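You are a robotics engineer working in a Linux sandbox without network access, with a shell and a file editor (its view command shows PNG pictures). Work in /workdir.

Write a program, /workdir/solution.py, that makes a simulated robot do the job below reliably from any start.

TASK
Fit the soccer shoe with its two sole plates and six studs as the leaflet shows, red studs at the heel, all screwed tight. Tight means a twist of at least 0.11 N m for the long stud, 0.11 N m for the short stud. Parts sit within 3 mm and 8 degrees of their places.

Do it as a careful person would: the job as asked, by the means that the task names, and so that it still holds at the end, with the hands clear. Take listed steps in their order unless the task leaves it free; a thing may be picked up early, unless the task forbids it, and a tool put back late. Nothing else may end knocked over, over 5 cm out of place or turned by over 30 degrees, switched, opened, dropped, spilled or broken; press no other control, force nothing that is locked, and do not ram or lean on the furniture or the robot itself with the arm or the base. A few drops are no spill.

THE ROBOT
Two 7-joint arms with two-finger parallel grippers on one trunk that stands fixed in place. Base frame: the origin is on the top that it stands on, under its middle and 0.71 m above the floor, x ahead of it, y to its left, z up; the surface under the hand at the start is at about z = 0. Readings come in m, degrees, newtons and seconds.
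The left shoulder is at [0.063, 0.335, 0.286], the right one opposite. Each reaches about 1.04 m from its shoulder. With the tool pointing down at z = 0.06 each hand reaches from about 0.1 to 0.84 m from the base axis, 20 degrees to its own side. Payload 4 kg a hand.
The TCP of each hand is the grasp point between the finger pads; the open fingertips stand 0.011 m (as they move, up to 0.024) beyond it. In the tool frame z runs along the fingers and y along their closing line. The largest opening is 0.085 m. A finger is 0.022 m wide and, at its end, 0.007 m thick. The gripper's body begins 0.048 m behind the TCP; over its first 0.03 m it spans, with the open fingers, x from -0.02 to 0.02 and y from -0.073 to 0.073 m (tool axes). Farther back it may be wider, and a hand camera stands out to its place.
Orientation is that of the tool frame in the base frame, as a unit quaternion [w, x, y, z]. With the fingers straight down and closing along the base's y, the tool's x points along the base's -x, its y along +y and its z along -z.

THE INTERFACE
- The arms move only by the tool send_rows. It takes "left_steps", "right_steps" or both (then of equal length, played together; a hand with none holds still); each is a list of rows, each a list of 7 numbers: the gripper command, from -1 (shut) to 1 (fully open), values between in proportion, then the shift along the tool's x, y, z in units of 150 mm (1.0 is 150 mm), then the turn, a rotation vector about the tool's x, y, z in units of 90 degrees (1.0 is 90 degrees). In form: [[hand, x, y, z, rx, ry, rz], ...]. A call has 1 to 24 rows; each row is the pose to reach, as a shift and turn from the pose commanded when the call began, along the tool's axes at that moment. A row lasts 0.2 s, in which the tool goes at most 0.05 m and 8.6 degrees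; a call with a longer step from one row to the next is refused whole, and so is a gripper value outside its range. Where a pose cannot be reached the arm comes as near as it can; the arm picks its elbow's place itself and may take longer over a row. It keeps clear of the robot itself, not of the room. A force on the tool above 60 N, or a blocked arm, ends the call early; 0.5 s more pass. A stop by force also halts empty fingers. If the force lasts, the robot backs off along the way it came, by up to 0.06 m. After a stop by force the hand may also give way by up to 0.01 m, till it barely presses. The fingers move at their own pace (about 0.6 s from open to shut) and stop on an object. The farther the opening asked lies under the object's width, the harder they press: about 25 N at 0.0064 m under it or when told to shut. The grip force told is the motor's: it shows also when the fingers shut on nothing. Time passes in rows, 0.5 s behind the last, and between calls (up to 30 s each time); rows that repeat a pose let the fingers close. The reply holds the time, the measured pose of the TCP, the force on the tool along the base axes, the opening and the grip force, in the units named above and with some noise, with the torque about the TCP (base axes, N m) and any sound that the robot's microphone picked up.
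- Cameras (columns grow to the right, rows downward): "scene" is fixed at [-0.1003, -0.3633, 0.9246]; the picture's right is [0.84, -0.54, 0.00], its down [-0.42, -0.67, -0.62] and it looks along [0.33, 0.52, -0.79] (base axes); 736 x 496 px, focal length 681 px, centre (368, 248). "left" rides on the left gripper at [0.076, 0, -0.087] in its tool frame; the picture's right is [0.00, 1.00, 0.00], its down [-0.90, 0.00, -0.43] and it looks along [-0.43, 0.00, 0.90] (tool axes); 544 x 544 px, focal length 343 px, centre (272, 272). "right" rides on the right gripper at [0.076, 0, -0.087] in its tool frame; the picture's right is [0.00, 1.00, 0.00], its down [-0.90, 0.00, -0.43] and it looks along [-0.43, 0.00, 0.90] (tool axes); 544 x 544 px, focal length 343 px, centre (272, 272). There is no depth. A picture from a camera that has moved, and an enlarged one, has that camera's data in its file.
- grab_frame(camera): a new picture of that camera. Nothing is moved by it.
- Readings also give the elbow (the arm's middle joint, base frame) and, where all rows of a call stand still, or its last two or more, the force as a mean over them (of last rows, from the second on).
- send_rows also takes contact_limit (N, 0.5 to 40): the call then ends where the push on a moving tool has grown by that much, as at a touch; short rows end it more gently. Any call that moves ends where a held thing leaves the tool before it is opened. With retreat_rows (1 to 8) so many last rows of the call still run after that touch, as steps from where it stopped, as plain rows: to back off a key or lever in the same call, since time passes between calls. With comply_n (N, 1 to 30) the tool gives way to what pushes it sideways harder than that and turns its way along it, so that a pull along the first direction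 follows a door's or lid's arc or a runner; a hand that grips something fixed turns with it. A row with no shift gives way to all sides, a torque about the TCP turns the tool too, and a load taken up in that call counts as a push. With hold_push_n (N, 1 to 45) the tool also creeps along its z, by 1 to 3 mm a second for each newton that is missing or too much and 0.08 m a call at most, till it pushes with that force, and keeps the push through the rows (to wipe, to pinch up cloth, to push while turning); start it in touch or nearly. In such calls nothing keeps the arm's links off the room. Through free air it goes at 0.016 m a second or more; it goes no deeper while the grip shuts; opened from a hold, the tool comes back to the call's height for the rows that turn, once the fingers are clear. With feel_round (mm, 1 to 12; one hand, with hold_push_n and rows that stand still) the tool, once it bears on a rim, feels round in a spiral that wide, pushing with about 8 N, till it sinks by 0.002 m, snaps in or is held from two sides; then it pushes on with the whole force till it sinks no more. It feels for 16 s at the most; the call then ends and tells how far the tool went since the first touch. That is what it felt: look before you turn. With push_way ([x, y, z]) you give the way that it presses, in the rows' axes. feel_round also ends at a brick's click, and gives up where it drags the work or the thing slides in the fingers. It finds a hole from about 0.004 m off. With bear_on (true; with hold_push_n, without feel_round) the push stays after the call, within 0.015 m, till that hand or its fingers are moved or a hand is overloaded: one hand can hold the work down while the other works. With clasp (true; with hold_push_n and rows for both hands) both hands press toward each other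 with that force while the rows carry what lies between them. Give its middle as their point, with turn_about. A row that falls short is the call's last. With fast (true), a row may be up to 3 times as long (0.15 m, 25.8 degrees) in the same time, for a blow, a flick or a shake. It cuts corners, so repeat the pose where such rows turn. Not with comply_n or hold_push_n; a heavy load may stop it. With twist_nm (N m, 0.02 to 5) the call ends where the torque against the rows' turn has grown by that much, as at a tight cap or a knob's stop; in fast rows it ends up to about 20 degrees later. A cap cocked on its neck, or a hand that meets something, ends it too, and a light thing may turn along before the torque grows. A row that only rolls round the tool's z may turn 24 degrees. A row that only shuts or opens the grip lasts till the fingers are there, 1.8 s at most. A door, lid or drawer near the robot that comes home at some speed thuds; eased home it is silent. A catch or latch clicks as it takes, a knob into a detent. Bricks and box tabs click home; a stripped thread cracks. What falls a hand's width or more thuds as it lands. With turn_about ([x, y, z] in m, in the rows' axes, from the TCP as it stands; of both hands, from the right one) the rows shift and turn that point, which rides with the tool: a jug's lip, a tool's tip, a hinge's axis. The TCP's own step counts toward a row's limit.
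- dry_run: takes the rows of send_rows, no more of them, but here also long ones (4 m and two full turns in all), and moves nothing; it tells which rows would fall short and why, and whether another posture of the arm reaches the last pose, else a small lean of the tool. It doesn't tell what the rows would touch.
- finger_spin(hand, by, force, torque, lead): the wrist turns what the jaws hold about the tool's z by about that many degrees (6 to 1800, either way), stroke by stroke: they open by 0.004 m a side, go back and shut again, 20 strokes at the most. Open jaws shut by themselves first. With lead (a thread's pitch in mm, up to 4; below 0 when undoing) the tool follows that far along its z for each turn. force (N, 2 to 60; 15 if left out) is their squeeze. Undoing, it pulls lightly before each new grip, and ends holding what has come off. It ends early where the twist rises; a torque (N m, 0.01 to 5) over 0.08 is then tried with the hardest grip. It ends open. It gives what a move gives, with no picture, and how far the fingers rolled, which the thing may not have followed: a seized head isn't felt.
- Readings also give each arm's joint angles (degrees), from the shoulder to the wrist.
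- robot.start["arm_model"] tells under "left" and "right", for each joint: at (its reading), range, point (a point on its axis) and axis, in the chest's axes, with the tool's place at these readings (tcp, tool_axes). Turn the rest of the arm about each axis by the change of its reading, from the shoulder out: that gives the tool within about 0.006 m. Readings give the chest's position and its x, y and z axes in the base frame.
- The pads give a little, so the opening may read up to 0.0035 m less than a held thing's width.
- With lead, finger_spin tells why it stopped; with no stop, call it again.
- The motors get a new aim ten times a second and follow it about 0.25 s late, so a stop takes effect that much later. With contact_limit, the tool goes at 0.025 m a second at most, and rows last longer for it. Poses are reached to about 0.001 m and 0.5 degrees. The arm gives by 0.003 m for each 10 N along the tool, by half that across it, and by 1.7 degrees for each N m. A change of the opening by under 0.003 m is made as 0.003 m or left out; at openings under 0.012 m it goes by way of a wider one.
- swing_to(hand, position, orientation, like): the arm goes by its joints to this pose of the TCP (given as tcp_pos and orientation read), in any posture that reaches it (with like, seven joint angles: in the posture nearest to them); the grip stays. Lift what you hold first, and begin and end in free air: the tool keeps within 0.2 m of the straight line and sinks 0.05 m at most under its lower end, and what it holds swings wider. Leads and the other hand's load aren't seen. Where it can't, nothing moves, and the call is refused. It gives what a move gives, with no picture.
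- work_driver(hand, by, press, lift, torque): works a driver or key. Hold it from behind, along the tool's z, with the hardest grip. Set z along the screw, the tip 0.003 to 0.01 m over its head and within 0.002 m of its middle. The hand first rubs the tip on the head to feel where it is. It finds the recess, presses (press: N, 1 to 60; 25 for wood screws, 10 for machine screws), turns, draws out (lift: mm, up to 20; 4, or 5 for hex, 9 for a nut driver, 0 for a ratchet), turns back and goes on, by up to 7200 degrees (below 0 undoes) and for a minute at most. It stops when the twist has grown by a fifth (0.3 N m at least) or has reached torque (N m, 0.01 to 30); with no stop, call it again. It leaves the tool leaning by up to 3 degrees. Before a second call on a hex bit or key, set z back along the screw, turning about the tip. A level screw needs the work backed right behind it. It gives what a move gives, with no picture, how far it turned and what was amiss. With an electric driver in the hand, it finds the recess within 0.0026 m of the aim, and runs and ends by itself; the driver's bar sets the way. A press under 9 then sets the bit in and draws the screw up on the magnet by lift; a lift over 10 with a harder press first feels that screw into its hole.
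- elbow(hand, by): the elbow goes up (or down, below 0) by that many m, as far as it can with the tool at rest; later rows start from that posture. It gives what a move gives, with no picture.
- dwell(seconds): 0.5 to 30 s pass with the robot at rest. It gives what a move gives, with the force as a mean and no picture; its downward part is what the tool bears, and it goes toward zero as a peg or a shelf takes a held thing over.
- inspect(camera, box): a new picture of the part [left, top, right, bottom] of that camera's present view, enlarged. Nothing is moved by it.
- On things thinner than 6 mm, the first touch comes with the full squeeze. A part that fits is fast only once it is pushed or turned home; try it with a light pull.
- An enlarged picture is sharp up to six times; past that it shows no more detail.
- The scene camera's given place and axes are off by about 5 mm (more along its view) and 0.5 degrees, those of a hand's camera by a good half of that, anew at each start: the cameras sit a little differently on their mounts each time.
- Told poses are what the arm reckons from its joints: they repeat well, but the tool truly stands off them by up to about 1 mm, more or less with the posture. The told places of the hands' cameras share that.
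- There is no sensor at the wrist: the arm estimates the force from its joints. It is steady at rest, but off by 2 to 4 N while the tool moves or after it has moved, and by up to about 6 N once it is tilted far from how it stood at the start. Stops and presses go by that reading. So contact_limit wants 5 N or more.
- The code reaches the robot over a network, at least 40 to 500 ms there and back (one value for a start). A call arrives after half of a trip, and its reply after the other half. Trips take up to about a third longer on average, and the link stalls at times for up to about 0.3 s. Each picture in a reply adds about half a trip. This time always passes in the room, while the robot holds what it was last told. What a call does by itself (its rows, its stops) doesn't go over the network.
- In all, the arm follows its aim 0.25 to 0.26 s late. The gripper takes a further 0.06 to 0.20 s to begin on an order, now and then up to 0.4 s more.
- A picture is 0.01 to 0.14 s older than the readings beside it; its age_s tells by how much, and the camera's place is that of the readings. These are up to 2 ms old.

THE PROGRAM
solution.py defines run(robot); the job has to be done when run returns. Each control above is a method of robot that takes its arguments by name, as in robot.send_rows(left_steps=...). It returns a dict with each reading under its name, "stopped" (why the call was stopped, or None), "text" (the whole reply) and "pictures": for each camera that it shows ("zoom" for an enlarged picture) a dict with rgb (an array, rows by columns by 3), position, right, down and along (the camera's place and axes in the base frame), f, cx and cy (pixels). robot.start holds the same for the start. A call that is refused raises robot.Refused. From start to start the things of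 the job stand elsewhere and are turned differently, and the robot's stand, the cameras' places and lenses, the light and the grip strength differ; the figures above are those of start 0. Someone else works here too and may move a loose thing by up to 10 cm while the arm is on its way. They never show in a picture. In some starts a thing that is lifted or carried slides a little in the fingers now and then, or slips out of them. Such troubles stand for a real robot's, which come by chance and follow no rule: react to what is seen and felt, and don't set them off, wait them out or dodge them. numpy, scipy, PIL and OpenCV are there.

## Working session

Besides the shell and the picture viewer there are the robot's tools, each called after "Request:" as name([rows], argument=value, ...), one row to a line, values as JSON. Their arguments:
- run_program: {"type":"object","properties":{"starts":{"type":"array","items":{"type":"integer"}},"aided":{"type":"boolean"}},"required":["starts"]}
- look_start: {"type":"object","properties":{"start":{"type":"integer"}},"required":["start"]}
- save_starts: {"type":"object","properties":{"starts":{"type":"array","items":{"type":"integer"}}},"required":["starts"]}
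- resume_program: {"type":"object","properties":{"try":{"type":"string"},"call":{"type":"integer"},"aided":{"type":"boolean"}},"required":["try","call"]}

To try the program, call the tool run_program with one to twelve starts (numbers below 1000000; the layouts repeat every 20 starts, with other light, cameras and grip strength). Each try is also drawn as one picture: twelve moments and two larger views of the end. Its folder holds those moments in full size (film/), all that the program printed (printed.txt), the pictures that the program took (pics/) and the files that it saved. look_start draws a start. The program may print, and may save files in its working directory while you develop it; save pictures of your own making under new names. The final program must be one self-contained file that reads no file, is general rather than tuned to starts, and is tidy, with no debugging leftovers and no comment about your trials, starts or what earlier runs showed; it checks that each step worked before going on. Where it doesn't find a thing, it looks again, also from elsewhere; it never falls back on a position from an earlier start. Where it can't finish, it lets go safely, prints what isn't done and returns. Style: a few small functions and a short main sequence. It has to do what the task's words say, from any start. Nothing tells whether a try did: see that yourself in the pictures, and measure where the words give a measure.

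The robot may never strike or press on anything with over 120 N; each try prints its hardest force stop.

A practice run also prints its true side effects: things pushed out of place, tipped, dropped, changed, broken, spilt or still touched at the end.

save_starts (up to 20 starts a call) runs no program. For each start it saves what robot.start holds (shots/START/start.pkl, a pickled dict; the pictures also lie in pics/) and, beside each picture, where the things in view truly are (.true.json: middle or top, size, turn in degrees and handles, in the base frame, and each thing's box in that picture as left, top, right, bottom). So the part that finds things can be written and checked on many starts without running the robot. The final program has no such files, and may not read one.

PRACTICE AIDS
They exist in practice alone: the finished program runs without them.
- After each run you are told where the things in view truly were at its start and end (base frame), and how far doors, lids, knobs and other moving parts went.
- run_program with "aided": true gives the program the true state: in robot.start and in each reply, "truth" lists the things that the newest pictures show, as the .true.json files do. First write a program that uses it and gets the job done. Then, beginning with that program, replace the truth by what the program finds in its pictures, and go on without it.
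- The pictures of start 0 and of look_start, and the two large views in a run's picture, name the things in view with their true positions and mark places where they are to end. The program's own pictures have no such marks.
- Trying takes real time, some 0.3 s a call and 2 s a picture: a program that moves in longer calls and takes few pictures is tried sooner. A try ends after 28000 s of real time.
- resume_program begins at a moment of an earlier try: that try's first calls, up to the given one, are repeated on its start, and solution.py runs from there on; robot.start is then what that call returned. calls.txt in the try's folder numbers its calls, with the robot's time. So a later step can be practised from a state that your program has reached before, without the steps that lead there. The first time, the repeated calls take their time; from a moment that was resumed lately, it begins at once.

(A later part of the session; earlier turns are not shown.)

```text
#434 [1583.6] catch_thread r p=[373.7  37.4 196. ] F=[1.0, -1.1, 0.0] w=16.8 q7=128.7  
#435 [1585.6] catch_thread r p=[374.1  36.9 191.1] F=[1.0, -1.9, 0.8] w=16.8 q7=128.7 stopped in row 6 (right hand): the force on the tool changed by as much as was asked; the commanded pose now l 
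#436 [1591.5] catch_thread r p=[376.3  36.1 190.4] F=[0.0, -1.0, 4.6] w=16.3 q7=-40.8  
#437 [1593.8] catch_thread r p=[375.3  35.5 190.3] F=[3.0, 1.7, 5.5] w=16.8 q7=-97.7  
#438 [1595.7] catch_thread r p=[375.1  35.5 190.3] F=[5.7, 4.2, -5.4] w=16.8 q7=-97.9  
#439 [1596.7] catch_thread r p=[375.1  35.4 190.3] F=[5.1, 3.8, -3.6] w=16.8 q7=-97.9  
#443 stud_gap grey stud ag=0.96 [375.4  36.2 169.4] tilt 0 d=[0.7 0.2 4.9] turn=[ 0.2  0.1 -0. ]
#444 [1601.6] tighten r p=[373.6  35.9 187. ] F=[-0.8, -0.4, -1.0] w=28.1 q7=-97.7  
#445 [1660.5] spin [376.1  36.6 185.9] [-1.0, -0.8, -3.0] 800.0 5 None 
#446 [1661.2] tighten r p=[376.   37.1 187.1] F=[-1.2, -2.0, -2.9] w=26.0 q7=-175.8  
#447 [1732.3] spin [375.8  36.8 186.4] [0.6, 0.6, -0.8] 900.0 6 None 
#448 [1733.1] tighten r p=[376.1  36.9 186.8] F=[1.2, -0.8, -2.4] w=26.0 q7=-175.5  
#449 [1768.6] spin [375.7  36.7 186.2] [-0.9, -1.5, 0.0] 193.0 4 the twist at the wrist rose to the torque asked for 
#450 [1769.4] tighten r p=[375.8  36.7 186.2] F=[-0.6, -2.3, -0.9] w=26.0 q7=-49.3  
#451 [1780.3] spin [376.3  36.4 186.1] [0.1, -0.1, -1.3] 2.0 2 the twist at the wrist rose to the torque asked for 
#454 stud_gap grey stud ag=0.90 [375.2  37.1 165.1] tilt 0 d=[0.4 1.1 0.7] turn=[ 0.3  0.2 -0. ]
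#454 ==== [1782.1] fit_stud ['grey stud', 5] True
#456 ==== [1788.2] <lambda> [] True
The shoe is fitted.

start 11: the program ran to its end; ended at 1712 s after 384 calls; force stops 0; side effects: none; picture: runs/019_start11/film.png
truly, at the start (base frame, m): heel plate middle [0.343, 0.237, 0.013], turned -93.0 degrees; clamped soccer shoe middle [0.357, 0.023, 0.086], turned 90.0 degrees; forefoot plate middle [0.319, -0.189, 0.013], turned -93.0 degrees; long stud middle [0.183, 0.14, 0.016], turned 10.0 degrees; long stud middle [0.17, -0.004, 0.016], turned 118.0 degrees; short stud middle [0.186, 0.192, 0.013], turned 34.0 degrees; short stud middle [0.218, 0.086, 0.013], turned -82.0 degrees; short stud middle [0.164, 0.049, 0.01], turned 62.0 degrees; short stud middle [0.178, -0.113, 0.013], turned 103.0 degrees; front short carton flap middle [0.525, -0.221, 0.145], turned to -0.0 degrees (shut 0.0, open 160.0); stud leaflet middle [0.597, 0.304, 0.264], turned -92.0 degrees; left long carton flap middle [0.678, -0.147, 0.15], turned to 0.0 degrees (shut 0.0, open 160.0); packing tape middle [0.681, -0.213, 0.147], its own corners [[0.457, -0.188, 0.106], [0.461, -0.26, 0.106], [0.905, -0.239, 0.106], [0.901, -0.167, 0.106]], 90% lying open; Tempo Run packing slip middle [0.693, -0.213, 0.126], its own corners [[0.556, -0.324, 0.126], [0.835, -0.317, 0.127], [0.83, -0.101, 0.127], [0.551, -0.109, 0.126]], 100% lying open; right long carton flap middle [0.684, -0.28, 0.15], turned to 0.0 degrees (shut 0.0, open 160.0); shoe box lid middle [0.663, 0.291, 0.125], turned to -0.0 degrees (shut 0.0, open 165.0)
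truly, at the end (base frame, m): heel plate middle [0.356, -0.074, 0.163], turned 90.0 degrees; clamped soccer shoe middle [0.357, 0.023, 0.086], turned 90.0 degrees; forefoot plate middle [0.357, 0.056, 0.163], turned 90.0 degrees; long stud middle [0.336, -0.089, 0.169], turned 17.0 degrees; long stud middle [0.376, -0.089, 0.169], turned 151.0 degrees; short stud middle [0.326, 0.087, 0.167], turned 107.0 degrees; short stud middle [0.388, 0.087, 0.167], turned 126.0 degrees; short stud middle [0.381, 0.027, 0.167], turned -120.0 degrees; short stud middle [0.333, 0.027, 0.167], turned -108.0 degrees; red t-shirt middle [0.224, 0.729, 0.04], its own corners (two of the hem, then the upper outer ends) [[0.305, 0.684, 0.006], [0.137, 0.659, 0.016], [0.16, 0.716, 0.005], [0.26, 0.729, 0.005]], the middle of its top edge [0.137, 0.789, 0.01], 19% lying open; stud leaflet middle [0.597, 0.304, 0.264], turned -92.0 degrees; front short carton flap middle [0.525, -0.221, 0.145], turned to -0.0 degrees (shut 0.0, open 160.0)
truly, parts that move: front short carton flap turns from 0 (shut) to 160 (open) degrees: -0 at the start, -0 to -0 on the way, -0 at the end; left long carton flap turns from 0 (shut) to 160 (open) degrees: 0 at the start, 0 to 0 on the way, 0 at the end; right long carton flap turns from 0 (shut) to 160 (open) degrees: 0 at the start, 0 to 0 on the way, 0 at the end; shoe box lid turns from 0 (shut) to 165 (open) degrees: -0 at the start, -0 to -0 on the way, -0 at the end
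187.3] [-0.4, 0.0, -1.6] 2.0 2 the twist at the wrist rose to the torque asked for 
#336 stud_gap grey stud ag=0.97 [385.7  87.9 166.4] tilt 1 d=[-0.5  1.6  1.5] turn=[ 0.1 -0.5 -0. ]
#336 ==== [1444.7] fit_stud ['grey stud', 4] True
#345 find_stud grey stud ag=0.89 [185.7 192.4  11. ] tilt 1 
#345 LOCATED grey stud [185.5 192.3  11.1] tilt 1 ('short stud', [0.186, 0.192, 0.013], 0)
#345 plan grip on the grey stud 93.7 ['right', True] [185.5 192.3  32.1] yaw -75 lean 0
#351 pick grey stud ag=0.97 [185.4 191.5  11.1] tilt 1 d=[-0.1 -0.9  0. ] turn=[-0.1  0.  -0. ]
#353 [1481.8] pick r p=[185.2 191.7  32.1] F=[1.9, -0.5, 2.2] w=28.1 q7=26.8  
#361 check_load grey stud ag=0.77 [324.5  87.5 196.1] tilt 1 d=[ 0.4 -0.3  0. ] turn=[-0. -0.  0.]  ev 28/28 held [ 0.6 -0.3 21.3]
#361 aim_at_post post ag=0.94 [326.2  87.4 155.8] tilt 0 d=[ 2.3 -0.6  0. ]
#362 [1498.6] catch_thread r p=[326.6  87.3 196.3] F=[2.0, 0.7, 1.2] w=16.8 q7=128.1  
#363 [1501.0] catch_thread r p=[326.3  87.5 191.4] F=[1.7, 0.1, 1.0] w=16.8 q7=128.3 stopped in row 6 (right hand): the force on the tool changed by as much as was asked; the commanded pose now l 
#364 [1506.9] catch_thread r p=[325.8  87.8 190.9] F=[0.1, 0.6, 3.7] w=16.8 q7=-42.3  
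#365 [1509.7] catch_thread r p=[326.1  87.9 190.7] F=[0.2, 1.9, 4.3] w=16.8 q7=-98.0  
#366 [1511.9] catch_thread r p=[326.1  87.9 190.7] F=[2.0, 3.0, -8.7] w=16.8 q7=-98.1  
#367 [1513.0] catch_thread r p=[326.1  87.9 190.7] F=[1.0, 1.2, -6.2] w=16.8 q7=-98.1  
#371 stud_gap grey stud ag=0.95 [326.1  87.8 169.4] tilt 0 d=[-0.1  0.4  4.6] turn=[-0.2  0.3 -0. ]
#372 [1519.9] tighten r p=[326.5  87.2 186.7] F=[2.6, 1.0, 1.1] w=27.6 q7=-98.8  
#373 [1579.6] spin [326.9  88.3 186.2] [2.1, -0.3, 1.6] 800.0 5 None 
#374 [1580.7] tighten r p=[327.   88.6 187.2] F=[1.7, -1.7, 1.9] w=25.9 q7=-175.6  
#375 [1653.0] spin [325.8  87.2 185.7] [0.8, 0.1, -1.5] 900.0 6 None 
#376 [1654.2] tighten r p=[325.6  87.2 186.8] F=[1.9, 0.1, -0.7] w=25.9 q7=-175.5  
#377 [1689.2] spin [326.4  87.5 187. ] [2.7, 0.6, 0.0] 193.0 4 the twist at the wrist rose to the torque asked for 
#378 [1690.3] tighten r p=[326.5  87.2 187. ] F=[1.4, -0.4, 0.2] w=25.9 q7=-46.8  
#379 [1702.2] spin [326.   87.2 186.6] [2.3, -0.6, 0.6] 1.0 2 the twist at the wrist rose to the torque asked for 
#382 stud_gap grey stud ag=0.98 [325.9  87.6 165.2] tilt 0 d=[-0.2  0.2  0.5] turn=[-0.2  0.3 -0. ]
#382 ==== [1704.5] fit_stud ['grey stud', 5] True
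#384 ==== [1712.1] <lambda> [] True
The shoe is fitted.

start 12: the program ran to its end; ended at 2429 s after 1102 calls; force stops 0; side effects: none; picture: runs/019_start12/film.png
truly, at the start (base frame, m): heel plate middle [0.272, 0.315, 0.013], turned 150.0 degrees; clamped soccer shoe middle [0.292, 0.1, 0.086], turned -90.0 degrees; forefoot plate middle [0.287, -0.112, 0.013], turned -90.0 degrees; long stud middle [0.165, 0.205, 0.016], turned 86.0 degrees; long stud middle [0.106, 0.018, 0.008], turned -94.0 degrees; short stud middle [0.182, 0.25, 0.013], turned -90.0 degrees; short stud middle [0.116, 0.142, 0.007], turned 101.0 degrees; short stud middle [0.157, 0.094, 0.013], turned -155.0 degrees; short stud middle [0.135, -0.035, 0.013], turned -26.0 degrees; front short carton flap middle [0.475, -0.171, 0.145], turned to -0.0 degrees (shut 0.0, open 160.0); stud leaflet middle [0.561, 0.351, 0.264], turned -94.0 degrees; left long carton flap middle [0.628, -0.097, 0.15], turned to 0.0 degrees (shut 0.0, open 160.0); packing tape middle [0.631, -0.163, 0.147], its own corners [[0.407, -0.138, 0.106], [0.411, -0.21, 0.106], [0.855, -0.189, 0.106], [0.851, -0.117, 0.106]], 90% lying open; Tempo Run packing slip middle [0.643, -0.163, 0.126], its own corners [[0.506, -0.274, 0.126], [0.785, -0.267, 0.127], [0.78, -0.051, 0.127], [0.501, -0.059, 0.126]], 100% lying open; right long carton flap middle [0.634, -0.23, 0.15], turned to 0.0 degrees (shut 0.0, open 160.0); cream work board middle [0.252, 0.1, 0.003], turned -90.0 degrees
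truly, at the end (base frame, m): heel plate middle [0.293, 0.197, 0.163], turned -90.0 degrees; clamped soccer shoe middle [0.292, 0.1, 0.086], turned -90.0 degrees; forefoot plate middle [0.293, 0.066, 0.163], turned -90.0 degrees; long stud middle [0.272, 0.212, 0.169], turned -149.0 degrees; long stud middle [0.22, 0.346, 0.014], turned -150.0 degrees; short stud middle [0.182, 0.25, 0.013], turned -90.0 degrees; short stud middle [0.116, 0.142, 0.007], turned 101.0 degrees; short stud middle [0.157, 0.094, 0.013], turned -155.0 degrees; short stud middle [0.135, -0.035, 0.013], turned -26.0 degrees; stud leaflet middle [0.561, 0.351, 0.264], turned -94.0 degrees; red t-shirt middle [0.174, 0.779, 0.04], its own corners (two of the hem, then the upper outer ends) [[0.255, 0.734, 0.006], [0.087, 0.709, 0.016], [0.11, 0.766, 0.005], [0.21, 0.779, 0.005]], the middle of its top edge [0.087, 0.839, 0.01], 19% lying open; shoe box lid middle [0.626, 0.336, 0.125], turned to -0.0 degrees (shut 0.0, open 165.0); front short carton flap middle [0.475, -0.171, 0.145], turned to -0.0 degrees (shut 0.0, open 160.0)
truly, parts that move: front short carton flap turns from 0 (shut) to 160 (open) degrees: -0 at the start, -0 to -0 on the way, -0 at the end; left long carton flap turns from 0 (shut) to 160 (open) degrees: 0 at the start, 0 to 0 on the way, 0 at the end; right long carton flap turns from 0 (shut) to 160 (open) degrees: 0 at the start, 0 to 0 on the way, 0 at the end; shoe box lid turns from 0 (shut) to 165 (open) degrees: -0 at the start, -0 to -0 on the way, -0 at the end
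 90)
#1003 plan grip on the red stud -18.0 ['right', False] [224.6 337.   33.7] yaw -60 lean -10
#1008 pick red stud ag=0.98 [222.8 340.3  14.8] tilt 90 d=[-0.1  0.4  0. ] turn=[ 0.1 -0.1 -0. ]
#1010 [2247.1] pick r p=[224.8 337.8  33.5] F=[1.8, 0.4, 1.1] w=28.0 q7=51.2  
#1012 plan free spot for the red stud -10.1 [] [224.3 337.7  34. ] yaw -60 lean -10
#1017 [2257.7] put_down r p=[224.7 338.8  34.1] F=[1.2, 1.3, 2.1] w=16.4 q7=50.4  
#1029 find_stud red stud ag=0.97 [223.  341.7  14.9] tilt 90 
#1029 LOCATED red stud [223.  341.7  14.8] tilt 90 ('long stud', [0.22, 0.346, 0.014], 90)
#1029 plan grip on the red stud -18.0 ['right', False] [224.6 338.8  33.7] yaw -60 lean -10
#1034 pick red stud ag=0.99 [223.2 342.4  14.8] tilt 90 d=[0.2 0.7 0. ] turn=[ 0.1 -0.2 -0. ]
#1036 [2300.1] pick r p=[224.9 339.3  33.5] F=[2.5, 0.8, 0.9] w=28.0 q7=50.3  
#1038 plan free spot for the red stud -10.0 [] [224.2 337.8  33.7] yaw -60 lean -10
#1043 [2310.2] put_down r p=[224.2 337.7  34. ] F=[2.3, 1.3, 3.0] w=16.4 q7=50.7  
#1055 find_stud red stud ag=0.95 [223.1 340.4  11.9] tilt 90 
#1055 LOCATED red stud [223.2 340.6  14.8] tilt 90 ('long stud', [0.22, 0.345, 0.014], 90)
#1055 plan grip on the red stud -18.0 ['right', False] [224.8 337.7  33.7] yaw -59 lean -10
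#1060 pick red stud ag=0.98 [223.  341.1  14.8] tilt 90 d=[-0.1  0.5  0. ] turn=[ 0.1 -0.1 -0. ]
#1062 [2354.1] pick r p=[224.9 337.5  33.4] F=[2.7, 0.8, 1.5] w=28.0 q7=50.8  
#1064 plan free spot for the red stud -10.1 [] [224.2 337.7  33.6] yaw -60 lean -10
#1069 [2364.4] put_down r p=[225.  338.5  33.5] F=[2.0, -0.5, 3.4] w=16.4 q7=50.2  
#1081 find_stud red stud ag=0.96 [223.6 341.4  14.7] tilt 90 
#1081 LOCATED red stud [223.6 341.1  14.8] tilt 90 ('long stud', [0.22, 0.345, 0.014], 90)
#1081 plan grip on the red stud -18.0 ['right', False] [225.2 338.3  33.7] yaw -60 lean -10
#1086 pick red stud ag=0.99 [223.6 341.4  14.8] tilt 90 d=[0.  0.2 0. ] turn=[ 0.2 -0.1 -0. ]
#1088 [2406.6] pick r p=[224.8 338.2  33.1] F=[1.9, 0.1, 0.1] w=28.0 q7=49.4  
#1090 plan free spot for the red stud -10.0 [] [224.3 337.7  34.4] yaw -60 lean -10
#1095 [2416.7] put_down r p=[224.4 338.3  34.1] F=[2.1, -0.1, 2.3] w=16.8 q7=50.4  
Setback: the red stud did not come to stand
#1100 ==== [2423.3] fit_stud ['red stud', 1] False
#1101 ==== [2429.1] <lambda> [] True
Not done: screwing a red stud on post 2, screwing a grey stud on post 3, screwing a grey stud on post 4, screwing a grey stud on post 5, screwing a grey stud on post 6

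start 15: the program ran to its end; ended at 351 s after 184 calls; force stops 0; side effects: none; picture: runs/019_start15/film.png
truly, at the start (base frame, m): heel plate middle [0.296, 0.237, 0.013], turned -45.0 degrees; clamped soccer shoe middle [0.292, 0.0, 0.086], turned -90.0 degrees; forefoot plate middle [0.263, -0.237, 0.013], turned -179.0 degrees; long stud middle [0.118, 0.068, 0.012], turned 18.0 degrees; long stud middle [0.192, -0.124, 0.016], turned 6.0 degrees; short stud middle [0.193, 0.187, 0.013], turned 96.0 degrees; short stud middle [0.186, 0.016, 0.013], turned 37.0 degrees; short stud middle [0.144, -0.055, 0.013], turned -55.0 degrees; short stud middle [0.111, -0.169, 0.007], turned -102.0 degrees; front short carton flap middle [0.475, -0.271, 0.145], turned to -0.0 degrees (shut 0.0, open 160.0); packing tape middle [0.631, -0.263, 0.147], its own corners [[0.407, -0.238, 0.106], [0.411, -0.31, 0.106], [0.855, -0.289, 0.106], [0.851, -0.217, 0.106]], 90% lying open; right long carton flap middle [0.634, -0.33, 0.15], turned to 0.0 degrees (shut 0.0, open 160.0); left long carton flap middle [0.628, -0.197, 0.15], turned to 0.0 degrees (shut 0.0, open 160.0); stud leaflet middle [0.544, 0.257, 0.264], turned -92.0 degrees; Tempo Run packing slip middle [0.643, -0.263, 0.126], its own corners [[0.506, -0.374, 0.126], [0.785, -0.367, 0.127], [0.78, -0.151, 0.127], [0.501, -0.158, 0.126]], 100% lying open; shipping carton middle [0.631, -0.263, 0.074], turned -87.0 degrees
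truly, at the end (base frame, m): heel plate middle [0.291, 0.09, 0.169], turned -90.0 degrees; clamped soccer shoe middle [0.292, 0.0, 0.086], turned -90.0 degrees; forefoot plate middle [0.263, -0.237, 0.013], turned -179.0 degrees; long stud middle [0.118, 0.068, 0.012], turned 18.0 degrees; short stud middle [0.193, 0.187, 0.013], turned 96.0 degrees; short stud middle [0.186, 0.016, 0.013], turned 37.0 degrees; short stud middle [0.144, -0.055, 0.013], turned -55.0 degrees; short stud middle [0.111, -0.169, 0.007], turned -102.0 degrees; front short carton flap middle [0.475, -0.271, 0.145], turned to -0.0 degrees (shut 0.0, open 160.0); red t-shirt middle [0.173, 0.679, 0.04], its own corners (two of the hem, then the upper outer ends) [[0.255, 0.634, 0.006], [0.087, 0.61, 0.016], [0.11, 0.666, 0.005], [0.21, 0.679, 0.005]], the middle of its top edge [0.087, 0.739, 0.01], 19% lying open; stud leaflet middle [0.544, 0.257, 0.264], turned -92.0 degrees; right long carton flap middle [0.634, -0.33, 0.15], turned to 0.0 degrees (shut 0.0, open 160.0); packing tape middle [0.631, -0.263, 0.147], its own corners [[0.407, -0.238, 0.106], [0.411, -0.31, 0.106], [0.855, -0.289, 0.106], [0.851, -0.217, 0.106]], 90% lying open
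truly, parts that move: front short carton flap turns from 0 (shut) to 160 (open) degrees: -0 at the start, -0 to -0 on the way, -0 at the end; right long carton flap turns from 0 (shut) to 160 (open) degrees: 0 at the start, 0 to 0 on the way, 0 at the end; left long carton flap turns from 0 (shut) to 160 (open) degrees: 0 at the start, 0 to 0 on the way, 0 at the end; shoe box lid turns from 0 (shut) to 165 (open) degrees: -0 at the start, -0 to -0 on the way, -0 at the end
nd): the force on the tool changed by as much as was asked; the commanded pose now l 
#69 check_load heel plate ag=0.79 [293.5  99.5 175.9] tilt 0 d=[-0.1 -0.   0. ] turn=[-0.   0.   0.1]  ev 53/53 held [23.9 -0.6 30.9]
#71 check_load heel plate ag=0.77 [292.6  99.2 170.5] tilt 0 d=[0. 0. 0.] turn=[-0.   0.  -0.1]  ev 52/54 held [23.9 -0.6 30.9]
#73 [123.7] lower_plate r p=[294.8  73.2 189. ] F=[-0.4, 0.3, 0.4] w=21.9 q7=35.6 stopped in row 6 (right hand): the force on the tool changed by as much as was asked; the commanded pose now l 
#75 check_load heel plate ag=0.72 [294.2 100.5 179.1] tilt 5 d=[0.6 0.3 3. ] turn=[-1.2  4.7  0.9] SLID ev 48/48 held [24.3 -0.3 27.9]
#77 check_load heel plate ag=0.72 [291.5 100.  169.8] tilt 1 d=[-0.1  0.1  0. ] turn=[ 0.  -0.  -0.5]  ev 49/48 held [24.4 -0.4 27.9]
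#79 [129.8] lower_plate r p=[293.6  75.9 188.3] F=[0.6, -0.5, 1.0] w=21.9 q7=31.0 stopped in row 6 (right hand): the force on the tool changed by as much as was asked; the commanded pose now l 
#81 check_load heel plate ag=0.72 [290.6  99.5 178. ] tilt 2 d=[0.  0.1 1.6] turn=[0.3 2.3 0.9] SLID ev 48/48 held [24.5 -0.5 26.2]
#83 check_load heel plate ag=0.74 [290.6 100.1 170.7] tilt 0 d=[-0.  0.  0.] turn=[-0.   0.  -0.4]  ev 50/51 held [24.5 -0.5 26.2]
#85 [136.2] lower_plate r p=[292.8  76.7 186.5] F=[1.0, 1.0, -1.7] w=21.9 q7=29.2 stopped in row 7 (right hand): the force on the tool changed by as much as was asked; the commanded pose now l 
#87 check_load heel plate ag=0.74 [292.2  97.9 176.3] tilt 3 d=[ 0.2 -0.1 -0.6] turn=[ 3.  -1.8  0.1] SLID ev 50/50 held [24.5 -0.3 26.8]
#89 check_load heel plate ag=0.74 [291.6  98.2 170.6] tilt 0 d=[ 0. -0.  0.] turn=[-0.   0.  -0.2]  ev 50/49 held [24.4 -0.3 26.8]
#91 [142.5] lower_plate r p=[294.4  75.6 187.6] F=[-0.4, 3.0, 0.9] w=21.9 q7=32.9 stopped in row 7 (right hand): the force on the tool changed by as much as was asked; the commanded pose now l 
Setback: the heel plate did not go over the posts
Setback: the heel plate was not found
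Setback: the heel plate was not found
Setback: the heel plate was not found
Setback: the heel plate was not found
Setback: the heel plate was not found
#183 ==== [345.4] fit_plate ['heel plate'] False
#184 ==== [350.7] <lambda> [] True
Not done: fitting the heel plate, fitting the forefoot plate, screwing a red stud on post 1, screwing a red stud on post 2, screwing a grey stud on post 3, screwing a grey stud on post 4, screwing a grey stud on post 5, screwing a grey stud on post 6

start 17: the program ran to its end; ended at 1646 s after 378 calls; force stops 0; side effects: none; picture: runs/019_start17/film.png
truly, at the start (base frame, m): heel plate middle [0.361, 0.243, 0.013], turned -90.0 degrees; clamped soccer shoe middle [0.342, 0.0, 0.086], turned -90.0 degrees; forefoot plate middle [0.337, -0.212, 0.013], turned -90.0 degrees; long stud middle [0.167, 0.096, 0.012], turned 60.0 degrees; long stud middle [0.232, -0.09, 0.016], turned -90.0 degrees; short stud middle [0.205, 0.203, 0.013], turned 18.0 degrees; short stud middle [0.184, 0.019, 0.013], turned 172.0 degrees; short stud middle [0.178, -0.064, 0.013], turned -165.0 degrees; short stud middle [0.219, -0.126, 0.013], turned 159.0 degrees; stud leaflet middle [0.57, 0.254, 0.264], turned -95.0 degrees; front short carton flap middle [0.525, -0.271, 0.145], turned to -0.0 degrees (shut 0.0, open 160.0); shoe box lid middle [0.635, 0.238, 0.125], turned to -0.0 degrees (shut 0.0, open 165.0); cream work board middle [0.302, 0.0, 0.003], turned -90.0 degrees; left long carton flap middle [0.678, -0.197, 0.15], turned to 0.0 degrees (shut 0.0, open 160.0); packing tape middle [0.681, -0.263, 0.147], its own corners [[0.457, -0.238, 0.106], [0.461, -0.31, 0.106], [0.905, -0.289, 0.106], [0.901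, -0.217, 0.106]], 90% lying open
truly, at the end (base frame, m): heel plate middle [0.342, 0.098, 0.163], turned -89.0 degrees; clamped soccer shoe middle [0.342, 0.0, 0.086], turned -90.0 degrees; forefoot plate middle [0.343, -0.033, 0.163], turned -90.0 degrees; long stud middle [0.322, 0.112, 0.169], turned 74.0 degrees; long stud middle [0.362, 0.112, 0.169], turned -79.0 degrees; short stud middle [0.311, -0.064, 0.167], turned 141.0 degrees; short stud middle [0.373, -0.064, 0.167], turned -29.0 degrees; short stud middle [0.366, -0.004, 0.167], turned 49.0 degrees; short stud middle [0.318, -0.004, 0.167], turned -24.0 degrees; red t-shirt middle [0.224, 0.679, 0.04], its own corners (two of the hem, then the upper outer ends) [[0.305, 0.634, 0.006], [0.137, 0.609, 0.016], [0.16, 0.666, 0.005], [0.26, 0.679, 0.005]], the middle of its top edge [0.137, 0.739, 0.01], 19% lying open; front short carton flap middle [0.525, -0.271, 0.145], turned to -0.0 degrees (shut 0.0, open 160.0); stud leaflet middle [0.57, 0.254, 0.264], turned -95.0 degrees
truly, parts that move: front short carton flap turns from 0 (shut) to 160 (open) degrees: -0 at the start, -0 to -0 on the way, -0 at the end; shoe box lid turns from 0 (shut) to 165 (open) degrees: -0 at the start, -0 to -0 on the way, -0 at the end; left long carton flap turns from 0 (shut) to 160 (open) degrees: 0 at the start, 0 to 0 on the way, 0 at the end; right long carton flap turns from 0 (shut) to 160 (open) degrees: 0 at the start, 0 to 0 on the way, 0 at the end
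.0 2 the twist at the wrist rose to the torque asked for 
#331 stud_gap grey stud ag=0.97 [311.  -64.9 165.4] tilt 0 d=[-0.7 -0.9  0.8] turn=[-0.4 -0.   0. ]
#331 ==== [1398.6] fit_stud ['grey stud', 4] True
#340 find_stud grey stud ag=0.91 [184.7  18.3  11.6] tilt 0 
#340 LOCATED grey stud [184.9  18.5  11. ] tilt 0 ('short stud', [0.184, 0.019, 0.013], 0)
#340 plan grip on the grey stud 97.5 ['right', True] [184.9  18.5  32.1] yaw -180 lean 0
#345 pick grey stud ag=0.96 [183.9  18.5  11. ] tilt 0 d=[-0.9 -0.   0. ] turn=[ 0.1 -0.1 -0. ]
#347 [1424.0] pick r p=[183.9  18.5  32.5] F=[-0.2, 0.2, 1.2] w=28.0 q7=-71.4  
#355 check_load grey stud ag=0.90 [373.6 -63.5 196.9] tilt 0 d=[-0.2  0.2 -0. ] turn=[-0. -0.  0.]  ev 42/42 held [ 0.7  0.2 21.1]
#355 aim_at_post post ag=0.91 [373.4 -63.9 155.7] tilt 0 d=[-0.3  0.2  0. ]
#356 [1442.3] catch_thread r p=[373.8 -64.2 195.8] F=[-1.2, 0.4, 0.4] w=17.6 q7=129.2  
#357 [1444.1] catch_thread r p=[373.8 -64.2 191. ] F=[-1.4, 0.8, 2.3] w=17.6 q7=129.0 stopped in row 5 (right hand): the force on the tool changed by as much as was asked; the commanded pose now l 
#358 [1449.9] catch_thread r p=[373.1 -64.5 190.5] F=[-2.9, -3.9, 4.7] w=17.6 q7=-44.9  
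#359 [1452.4] catch_thread r p=[373.5 -64.1 190.3] F=[-0.7, -3.2, 2.9] w=17.6 q7=-100.5  
#360 [1454.5] catch_thread r p=[373.6 -63.6 190.4] F=[1.7, -2.2, -8.8] w=17.6 q7=-100.6  
#361 [1455.4] catch_thread r p=[373.6 -63.6 190.4] F=[1.1, -2.5, -6.7] w=17.6 q7=-100.6  
#365 stud_gap grey stud ag=0.98 [373.4 -64.8 169.6] tilt 0 d=[-0.  -0.9  4.9] turn=[-0.3 -0.   0. ]
#366 [1460.9] tighten r p=[372.8 -64.  187.8] F=[-0.2, -0.2, 0.6] w=27.2 q7=-100.5  
#367 [1523.2] spin [373.1 -64.6 185.9] [-1.1, 0.0, -0.7] 820.0 6 None 
#368 [1524.1] tighten r p=[373.1 -64.4 187. ] F=[-1.4, -0.6, -1.4] w=26.8 q7=-174.5  
#369 [1583.6] spin [373.4 -64.4 186.1] [-2.1, 0.4, 0.2] 720.0 5 None 
#370 [1584.5] tighten r p=[373.4 -64.4 187.1] F=[-2.0, -1.2, 1.0] w=26.0 q7=-175.4  
#371 [1623.7] spin [373.2 -65.  185.7] [-1.4, 0.3, -0.1] 322.0 4 the twist at the wrist rose to the torque asked for 
#372 [1624.6] tighten r p=[373.2 -64.9 186.7] F=[-1.3, 0.1, -0.8] w=26.4 q7=-126.6  
#373 [1636.5] spin [372.7 -64.8 186.4] [-1.4, -0.5, 0.3] 17.0 2 the twist at the wrist rose to the torque asked for 
#376 stud_gap grey stud ag=0.97 [372.6 -64.8 165.2] tilt 0 d=[-0.8 -0.9  0.5] turn=[-0.2 -0.1 -0. ]
#376 ==== [1638.5] fit_stud ['grey stud', 5] True
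#378 ==== [1646.2] <lambda> [] True
The shoe is fitted.

start 19: the program ran to its end; ended at 1782 s after 464 calls; force stops 0; side effects: none; picture: runs/019_start19/film.png
truly, at the start (base frame, m): heel plate middle [0.337, 0.265, 0.013], turned -90.0 degrees; clamped soccer shoe middle [0.342, 0.05, 0.086], turned -90.0 degrees; forefoot plate middle [0.336, -0.187, 0.013], turned 124.0 degrees; long stud middle [0.232, 0.14, 0.016], turned -90.0 degrees; long stud middle [0.181, -0.047, 0.016], turned -69.0 degrees; short stud middle [0.195, 0.157, 0.013], turned 147.0 degrees; short stud middle [0.167, 0.12, 0.007], turned -177.0 degrees; short stud middle [0.165, 0.015, 0.008], turned -85.0 degrees; short stud middle [0.2, -0.104, 0.013], turned 79.0 degrees; stud leaflet middle [0.564, 0.302, 0.264], turned -93.0 degrees; shoe box lid middle [0.63, 0.287, 0.125], turned to -0.0 degrees (shut 0.0, open 165.0); front short carton flap middle [0.525, -0.221, 0.145], turned to -0.0 degrees (shut 0.0, open 160.0); shoe box middle [0.63, 0.302, 0.064], turned -91.0 degrees; cream work board middle [0.302, 0.05, 0.003], turned -90.0 degrees; left long carton flap middle [0.678, -0.147, 0.15], turned to 0.0 degrees (shut 0.0, open 160.0); packing tape middle [0.681, -0.213, 0.147], its own corners [[0.457, -0.188, 0.106], [0.461, -0.26, 0.106], [0.905, -0.239, 0.106], [0.901, -0.167, 0.106]], 90% lying open
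truly, at the end (base frame, m): heel plate middle [0.342, 0.147, 0.163], turned -90.0 degrees; clamped soccer shoe middle [0.342, 0.05, 0.086], turned -90.0 degrees; forefoot plate middle [0.341, 0.016, 0.163], turned -90.0 degrees; long stud middle [0.322, 0.162, 0.169], turned -60.0 degrees; long stud middle [0.362, 0.162, 0.169], turned -9.0 degrees; short stud middle [0.372, -0.014, 0.167], turned -150.0 degrees; short stud middle [0.318, 0.046, 0.167], turned -179.0 degrees; short stud middle [0.31, -0.014, 0.167], turned -56.0 degrees; short stud middle [0.366, 0.046, 0.167], turned -128.0 degrees; stud leaflet middle [0.564, 0.302, 0.264], turned -93.0 degrees; red t-shirt middle [0.224, 0.729, 0.04], its own corners (two of the hem, then the upper outer ends) [[0.305, 0.684, 0.006], [0.137, 0.659, 0.016], [0.16, 0.716, 0.005], [0.26, 0.729, 0.005]], the middle of its top edge [0.137, 0.789, 0.01], 19% lying open; front short carton flap middle [0.525, -0.221, 0.145], turned to -0.0 degrees (shut 0.0, open 160.0); shoe box lid middle [0.63, 0.287, 0.125], turned to -0.0 degrees (shut 0.0, open 165.0)
truly, parts that move: shoe box lid turns from 0 (shut) to 165 (open) degrees: -0 at the start, -0 to -0 on the way, -0 at the end; front short carton flap turns from 0 (shut) to 160 (open) degrees: -0 at the start, -0 to -0 on the way, -0 at the end; left long carton flap turns from 0 (shut) to 160 (open) degrees: 0 at the start, 0 to 0 on the way, 0 at the end; right long carton flap turns from 0 (shut) to 160 (open) degrees: 0 at the start, 0 to 0 on the way, 0 at the end
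 the grey stud is no longer where it was
#407 find_stud grey stud ag=0.34 [185.2 152.6  14.6] tilt 109 
#414 find_stud grey stud ag=0.47 [ 186.  -183.1   16.9] tilt 108 
#419 survey [0.2  0.23 0.01] [('g', 1.8, 234, 229)]
#426 find_stud grey stud ag=0.95 [234.  228.3  11.5] tilt 0 
#426 LOCATED grey stud [234.2 228.1  11. ] tilt 0 ('short stud', [0.235, 0.228, 0.013], 0)
#426 plan grip on the grey stud 98.2 ['right', True] [234.2 228.1  32.1] yaw -75 lean 0
#431 pick grey stud ag=0.94 [234.7 228.4  11. ] tilt 0 d=[0.5 0.3 0. ] turn=[-0.  0. -0.]
#433 [1566.0] pick r p=[235.  228.   32.1] F=[-1.9, 0.5, -1.5] w=27.5 q7=31.9  
#441 check_load grey stud ag=0.94 [373.1 -13.8 198.3] tilt 0 d=[0.1 0.2 0. ] turn=[-0.  0. -0.]  ev 44/43 held [-0.5  0.2 21.8]
#441 aim_at_post post ag=0.89 [372.2 -13.7 156.4] tilt 0 d=[-0.9 -0.2  0. ]
#442 [1579.2] catch_thread r p=[371.4 -14.4 196.8] F=[-2.0, 0.8, -1.4] w=18.0 q7=127.5  
#443 [1581.0] catch_thread r p=[372.  -13.5 191.8] F=[-2.0, 0.1, 0.1] w=18.0 q7=127.5 stopped in row 6 (right hand): the force on the tool changed by as much as was asked; the commanded pose now l 
#444 [1586.7] catch_thread r p=[372.9 -13.7 190.9] F=[-1.5, -0.4, 4.7] w=18.0 q7=-43.6  
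#445 [1589.0] catch_thread r p=[372.5 -13.9 190.8] F=[-1.0, -0.2, 6.7] w=18.0 q7=-99.5  
#446 [1591.1] catch_thread r p=[372.4 -13.9 190.8] F=[2.8, 2.0, -5.8] w=17.6 q7=-99.5  
#447 [1592.0] catch_thread r p=[372.4 -13.9 190.8] F=[1.9, 1.3, -3.7] w=17.6 q7=-99.5  
#451 stud_gap grey stud ag=0.98 [372.4 -14.4 170.5] tilt 0 d=[ 0.2 -0.7  5.1] turn=[0.  0.2 0. ]
#452 [1597.5] tighten r p=[372.2 -13.6 187.7] F=[-1.2, -0.8, -0.9] w=27.5 q7=-100.0  
#453 [1659.5] spin [372.3 -13.6 186.6] [-1.7, 0.2, -1.5] 810.0 6 None 
#454 [1660.3] tighten r p=[372.5 -13.9 187. ] F=[-1.7, 0.6, -0.2] w=26.8 q7=-173.9  
#455 [1732.7] spin [372.5 -13.8 184.4] [-1.1, 0.4, -1.8] 900.0 6 None 
#456 [1733.5] tighten r p=[371.9 -13.8 187.7] F=[-0.9, 1.1, -1.9] w=25.9 q7=-175.4  
#457 [1760.1] spin [372.2 -13.8 187. ] [-0.5, -0.2, -0.8] 157.0 3 the twist at the wrist rose to the torque asked for 
#458 [1761.0] tighten r p=[372.2 -13.8 187. ] F=[-0.4, -0.3, -0.7] w=25.9 q7=-136.2  
#459 [1772.3] spin [372.2 -13.5 188.2] [-2.3, -0.6, -1.3] 2.0 2 the twist at the wrist rose to the torque asked for 
#462 stud_gap grey stud ag=0.96 [371.8 -14.1 166.1] tilt 0 d=[-0.4 -0.3  0.7] turn=[ 0.3  0.  -0. ]
#462 ==== [1774.2] fit_stud ['grey stud', 5] True
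#464 ==== [1781.8] <lambda> [] True
The shoe is fitted.
```

```bash
cd /workdir && for s in 0 2 5 10 11 17 19; do echo "== $s"; grep -E "Setback|REFUSED|DRY|SLID" runs/019_start$s/printed.txt | cut -c1-190; done; echo; sed -n 1,60p runs/019_start15/printed.txt | cut -c1-200 | tail -n +6 | head -22
```

```text
== 0
#331 REFUSED swing_to it found no way there; nothing moved
#332 REFUSED swing_to it found no way there; nothing moved
Setback: the right hand found no way to [0.06 0.13 0.23]
== 2
#61 check_load heel plate ag=0.70 [342.1  97.4 206. ] tilt 6 d=[0.3 0.8 3.6] turn=[-2.5 -5.8 -1.1] SLID ev 48/48 held [25.   0.3 23.5]
#69 check_load heel plate ag=0.77 [342.5  97.5 177.1] tilt 3 d=[ 0.1  0.2 -2.6] turn=[1.9 2.6 0.9] SLID ev 54/54 held [25.5  0.4 26. ]
#101 check_load forefoot plate ag=0.72 [342.3 -33.4 201.8] tilt 1 d=[ 0.9 -0.1  0.8] turn=[-0.9  0.5 -0.2] SLID ev 55/55 held [ 1.3  0.1 29.7]
#111 REFUSED swing_to it found no way there; nothing moved
#112 REFUSED swing_to it found no way there; nothing moved
Setback: the left hand found no way to [ 0.03 -0.16  0.23]
#130 REFUSED swing_to it found no way there; nothing moved
Setback: the red stud slipped out of the fingers
== 5
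Setback: the red stud is no longer where it was
== 10
#95 check_load forefoot plate ag=0.68 [344.5  65.8 200.9] tilt 1 d=[ 0.5 -1.1  0.1] turn=[0.  0.5 0.1] SLID ev 53/53 held [ 0.8 -0.5 30.2]
#151 REFUSED swing_to it found no way there; nothing moved
#152 REFUSED swing_to it found no way there; nothing moved
Setback: the right hand found no way to [0.05 0.13 0.23]
#170 REFUSED swing_to it found no way there; nothing moved
#171 REFUSED swing_to it found no way there; nothing moved
Setback: the right hand found no way to [0.22 0.33 0.04]
#171 REFUSED swing_to it found no way there; nothing moved
#172 REFUSED swing_to it found no way there; nothing moved
#221 REFUSED swing_to it found no way there; nothing moved
== 11
== 17
== 19
Setback: the grey stud is no longer where it was

#38 ==== [76.1] locate_board [] True
#47 locate_plate heel plate ag=0.99 [295.5 238.    3.4] tilt 0 
#47 LOCATED heel plate [295.9 238.1   6. ] tilt 0 ('heel plate', [0.296, 0.237, 0.013], 0)
#47 plan grip on the heel plate 12.2 ['right', np.float64(0.022)] [312.8 221.   35.9] yaw -45 lean 0
#52 pick heel plate ag=0.98 [294.6 238.    6. ] tilt 1 d=[-1.3 -0.1  0. ] turn=[ 0.1  0.5 -0. ]
#54 [103.2] pick r p=[311.2 220.6  35.8] F=[-0.4, 0.6, 0.7] w=32.4 q7=70.5  
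#61 check_load heel plate ag=0.81 [290.4  98.5 197.9] tilt 6 d=[-0.6 -0.6 -0.6] turn=[ 5.2 -3.8  0.9] SLID ev 55/55 held [23.9 -0.6 30.9]
#63 check_load heel plate ag=0.79 [291.5  99.4 176.5] tilt 0 d=[0. 0. 0.] turn=[-0.   0.  -0.1]  ev 54/53 held [23.9 -0.6 30.9]
#65 check_load heel plate ag=0.78 [292.1  99.7 169.9] tilt 0 d=[0. 0. 0.] turn=[-0.  0. -0.]  ev 53/54 held [23.9 -0.6 30.9]
#67 [117.7] lower_plate r p=[294.8  73.6 189. ] F=[0.6, 0.4, 0.7] w=21.9 q7=36.1 stopped in row 7 (right hand): the force on the tool changed by as much as was asked; the commanded pose now l 
#69 check_load heel plate ag=0.79 [293.5  99.5 175.9] tilt 0 d=[-0.1 -0.   0. ] turn=[-0.   0.   0.1]  ev 53/53 held [23.9 -0.6 30.9]
#71 check_load heel plate ag=0.77 [292.6  99.2 170.5] tilt 0 d=[0. 0. 0.] turn=[-0.   0.  -0.1]  ev 52/54 held [23.9 -0.6 30.9]
#73 [123.7] lower_plate r p=[294.8  73.2 189. ] F=[-0.4, 0.3, 0.4] w=21.9 q7=35.6 stopped in row 6 (right hand): the force on the tool changed by as much as was asked; the commanded pose now l 
#75 check_load heel plate ag=0.72 [294.2 100.5 179.1] tilt 5 d=[0.6 0.3 3. ] turn=[-1.2  4.7  0.9] SLID ev 48/48 held [24.3 -0.3 27.9]
#77 check_load heel plate ag=0.72 [291.5 100.  169.8] tilt 1 d=[-0.1  0.1  0. ] turn=[ 0.  -0.  -0.5]  ev 49/48 held [24.4 -0.4 27.9]
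#79 [129.8] lower_plate r p=[293.6  75.9 188.3] F=[0.6, -0.5, 1.0] w=21.9 q7=31.0 stopped in row 6 (right hand): the force on the tool changed by as much as was asked; the commanded pose now l 
#81 check_load heel plate ag=0.72 [290.6  99.5 178. ] tilt 2 d=[0.  0.1 1.6] turn=[0.3 2.3 0.9] SLID ev 48/48 held [24.5 -0.5 26.2]
#83 check_load heel plate ag=0.74 [290.6 100.1 170.7] tilt 0 d=[-0.  0.  0.] turn=[-0.   0.  -0.4]  ev 50/51 held [24.5 -0.5 26.2]
#85 [136.2] lower_plate r p=[292.8  76.7 186.5] F=[1.0, 1.0, -1.7] w=21.9 q7=29.2 stopped in row 7 (right hand): the force on the tool changed by as much as was asked; the commanded pose now l 
#87 check_load heel plate ag=0.74 [292.2  97.9 176.3] tilt 3 d=[ 0.2 -0.1 -0.6] turn=[ 3.  -1.8  0.1] SLID ev 50/50 held [24.5 -0.3 26.8]
#89 check_load heel plate ag=0.74 [291.6  98.2 170.6] tilt 0 d=[ 0. -0.  0.] turn=[-0.   0.  -0.2]  ev 50/49 held [24.4 -0.3 26.8]
#91 [142.5] lower_plate r p=[294.4  75.6 187.6] F=[-0.4, 3.0, 0.9] w=21.9 q7=32.9 stopped in row 7 (right hand): the force on the tool changed by as much as was asked; the commanded pose now l 
```

```bash
cd /workdir && cat w/off.py w/lib.py w/core.py; cat src/b_parts.py
```

```text
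from core import *
from core import _unpack
def tape(source): return [(n,k,r if isinstance(r,str) else _unpack(r)) for n,k,r in read_tape(source) if not isinstance(r,str)]
def pictures(source,tags=None):
    T=tape(source); L=pickle.load(open(f'/workdir/runs/{source}/log.pkl','rb')); out=[]
    for e in L:
        if tags is None or e['tag'] in tags:
            r=T[e['call']][2]['pictures']; p=Picture(list(r.values())[0],e['corr']); p.e=e; out.append(p)
    return out
def data(name='D15.pkl'):
    D=pickle.load(open('/workdir/w/'+name,'rb'))
    for d in D.values():
        out=[]
        for x in d['pics']:
            p=Picture.__new__(Picture); p.__dict__=x; out.append(p)
        d['pics']=out
    return D
def fl(p):
    q=Picture.__new__(Picture); q.__dict__=dict(p.__dict__); q.rgb=p.rgb.astype(np.float32); q.fields={}; return q
import pickle, json, numpy as np, cv2, glob
def load(i): return pickle.load(open(f'/workdir/shots/{i}/start.pkl','rb'))
def truth(i):
    out={}
    for c in ['scene','left','right']:
        for t in json.load(open(f'/workdir/shots/{i}/pics/000_{c}.true.json'))['things']:
            out[(t['name'],tuple(t['centre']))]=t
    return list(out.values())
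def save(n,rgb): cv2.imwrite(n,np.ascontiguousarray(rgb[...,::-1]))
def sheet(ims,names=None,cols=3,size=544,out='a.png'):
    T=[]
    for k,im in enumerate(ims):
        im=cv2.resize(np.ascontiguousarray(im),(size,size),interpolation=cv2.INTER_AREA)
        if names: cv2.putText(im,str(names[k]),(3,14),0,0.45,(0,255,255),1)
        T.append(im)
    while len(T)%cols: T.append(np.zeros_like(T[0]))
    save('/workdir/w/'+out,np.vstack([np.hstack(T[i:i+cols]) for i in range(0,len(T),cols)]))
def proj(c,P):
    d=np.asarray(P)-c['position']; z=d@c['along']
    return np.stack([c['cx']+c['f']*(d@c['right'])/z,c['cy']+c['f']*(d@c['down'])/z],-1)
def ortho(c,o,ex,ey,w,h,res,grid=None):
    X,Y=np.meshgrid(np.arange(int(w/res))*res,np.arange(int(h/res))*res)
    P=np.array(o)+X[...,None]*np.array(ex)+Y[...,None]*np.array(ey)
    u=proj(c,P).astype(np.float32)-0.5
    im=cv2.remap(c['rgb'],u[...,0],u[...,1],cv2.INTER_LINEAR)
    if grid:
        g=im.copy()
        n=int(round(grid/res)); g[::n]=(0,255,0); g[:,::n]=(0,255,0); im=cv2.addWeighted(im,.6,g,.4,0)
    return im
import glob as _g
for _f in sorted(_g.glob('/workdir/src/[a-z]_*.py')): exec(compile(open(_f).read(),_f,'exec'))
exec(open('/workdir/w/dev.py').read())
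np.set_printoptions(precision=4,suppress=True,linewidth=200)
from lib import *
def overlay(pic,items,S=1,crop=None):
    im=cv2.resize(pic.rgb.astype(np.uint8),None,fx=S,fy=S,interpolation=cv2.INTER_CUBIC)
    for k,(part,pose) in enumerate(items):
        _,px,_=pic.drawn(part,pose)
        for u in px: cv2.circle(im,tuple(np.rint(((u+.5)*S-.5)*16).astype(int).tolist()),12,[(0,255,0),(0,128,255),(255,0,255)][k%3],-1,cv2.LINE_AA,4)
    if crop is not None:
        c=(pic.project(crop[0])+.5)*S; h=int(crop[1]/pic.pixel_size(np.array(crop[0]))*S)
        im=cv2.getRectSubPix(im,(2*h,2*h),tuple(c.tolist()))
    return im

# ---------------------------------------------------------------- the parts

class Turned:
    """A turned part, given by its rings (radius, height, whether the ring shows as an edge)."""

    def __init__(self, rings, bore=0.0):
        self.radii, self.heights = np.array(rings, float)[:, :2].T * MM
        self.sharp = [ring[2] for ring in rings]
        self.bore = bore * MM
        sides = np.column_stack([np.diff(self.heights), -np.diff(self.radii)])
        self.normals = np.vstack([[0, -1], sides / norm(sides)[:, None], [0, 1]])

    def lowest(self, pose):
        """The height of the part's lowest point."""
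        return pose[2, 3] + (self.heights * pose[2, 2] - self.radii * norm(pose[:2, 2])).min()

    def outline(self, eye):
        """Points and tangents of the edges that show from the eye, all in the part's frame."""
        spacing = self.radii.max() / 8
        points, tangents = [], []
        rings = [(r, h, self.normals[i:i + 2], sharp)
                 for i, (r, h, sharp) in enumerate(zip(self.radii, self.heights, self.sharp))]
        if self.bore:
            rings.append((self.bore, self.heights[0], self.normals[[0, 0]], True))
        for radius, height, normals, sharp in rings:
            out = circle(int(2 * np.pi * radius / spacing))
            facing = np.outer(out @ eye - radius, normals[:, 0]) + (eye[2] - height) * normals[:, 1] > 0
            out = out[facing.any(1) if sharp else facing.sum(1) == 1]
            points.append(out * radius + Z * height)
            tangents.append(np.cross(Z, out))
        for i, (across, up) in enumerate(self.normals[1:-1]):
            cosine = (self.radii[i] + up / across * (self.heights[i] - eye[2])) / (norm(eye[:2]) + 1e-9)
            for side in (-1, 1) if abs(cosine) < 1 else ():
                angle = np.arctan2(eye[1], eye[0]) + side * np.arccos(cosine)
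                ends = np.outer(self.radii[i:i + 2], [np.cos(angle), np.sin(angle), 0])
                ends[:, 2] = self.heights[i:i + 2]
                line = ends[1] - ends[0]
                seen = norm(np.cross(line, eye)) / norm(eye)
                shares = (np.arange(round(seen / spacing)) + 0.5) * spacing / max(seen, spacing)
                points.append(ends[0] + np.outer(shares, line))
                tangents.append(np.tile(line / norm(line), (len(shares), 1)))
        return np.vstack(points), np.vstack(tangents)


class Stud(Turned):
    """A stud with a threaded bore; its origin lies on the axis, in the middle of the twelve-sided waist."""

    def __init__(self, name, rings):
        super().__init__(rings, bore=3.2)
        self.name, self.handle, self.radius = name, np.zeros(3), 14 * MM


class Posts:
    """Threaded posts of the sole, in the shoe's frame: x toward the toe, z up from the sole."""

    def __init__(self, places):
        self.places = places

    def outline(self, eye):
        each = [POST.outline(eye - place) for place in self.places]
        return (np.vstack([points + place for (points, _), place in zip(each, self.places)]),
                np.vstack([tangents for _, tangents in each]))


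class Slab:
    """A flat part with round corners and holes, in its own frame: z up from its underside."""

    def __init__(self, size, thickness, corner, holes=()):
        self.size, self.thickness, corner = np.array(size) * MM, thickness, corner * MM
        out = circle(48 if corner else 0, 0.5)
        rims, outward = [np.sign(out) * [*(self.size / 2 - corner), 0] + out * corner], [out]
        for axis, sign in itertools.product((0, 1), (-1, 1)):
            way, along = np.eye(3)[axis] * sign, np.eye(3)[1 - axis]
            steps = np.linspace(-1, 1, 20 + size[1 - axis] // 20) * (self.size[1 - axis] / 2 - corner)
            rims.append(way * self.size[axis] / 2 + np.outer(steps, along))
            outward.append(np.tile(way, (len(steps), 1)))
        for hole in holes:
            rims.append(np.array([*hole, 0]) * MM + circle(20) * HOLE_RADIUS)
            outward.append(-circle(20))
        self.rim, self.outward = np.vstack(rims), np.vstack(outward)

    def outline(self, eye):
        """Where the slab's colour ends: a wall that faces the eye ends at its lower edge."""
        hidden = ((eye - self.rim) * self.outward).sum(1) < 0
        upper = hidden == (eye[2] > 0)
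        return self.rim + np.outer(upper, Z * self.thickness), np.cross(Z, self.outward)


class Plate(Slab):
    """An orange sole plate with a lug to hold it by; its x points toward the toe."""

    def __init__(self, name, size, holes, lug, lug_size, seat):
        super().__init__(size, PLATE_THICKNESS, 14, holes)
        self.name, self.handle, self.lug_size = name, X * lug * MM, np.array(lug_size) * MM
        self.seat, self.radius = frame(X * seat * MM), norm(self.rim).max()

    def lowest(self, pose):
        return apply(pose, self.rim)[:, 2].min()


def circle(count, phase=0.0):
    angles = (np.arange(count) + phase) * 2 * np.pi / count
    return np.column_stack([np.cos(angles), np.sin(angles), np.zeros(count)])


BOARD_TOP, SOLE_TOP = 6 * MM, 156 * MM
PLATE_THICKNESS, HOLE_RADIUS = 4 * MM, 3 * MM
BOARD = Slab((560, 250), BOARD_TOP, 0)
POST = Turned([(2.5, 0, True), (2.5, 8.5, False), (1.5, 10, True)])
POST_END = Turned([(2.5, 4, True), (2.5, 8.5, False), (1.5, 10, True)])
POST_PLACES = np.array([(x, y * side, 0) for x, y in ((-112, 20), (4, 24), (64, 31)) for side in (-1, 1)]) * MM
ALL_POSTS = Posts(POST_PLACES)
HEEL_PLATE = Plate('heel plate', (70, 62), [(-14, -20), (-14, 20)], 24, (14, 22), -98)
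FOREFOOT_PLATE = Plate('forefoot plate', (92, 84), [(-30, -24), (-30, 24), (30, -31), (30, 31)], 0, (22, 14), 34)
RED_STUD = Stud('red stud', [(8.8, -5, True), (8.8, 5, False), (6.1, 11.6, False), (3.9, 14, True)])
GREY_STUD = Stud('grey stud', [(8.8, -5, True), (8.8, 5, True), (3.9, 9, True)])
STUD_WIDTH = 17.6 * MM
```

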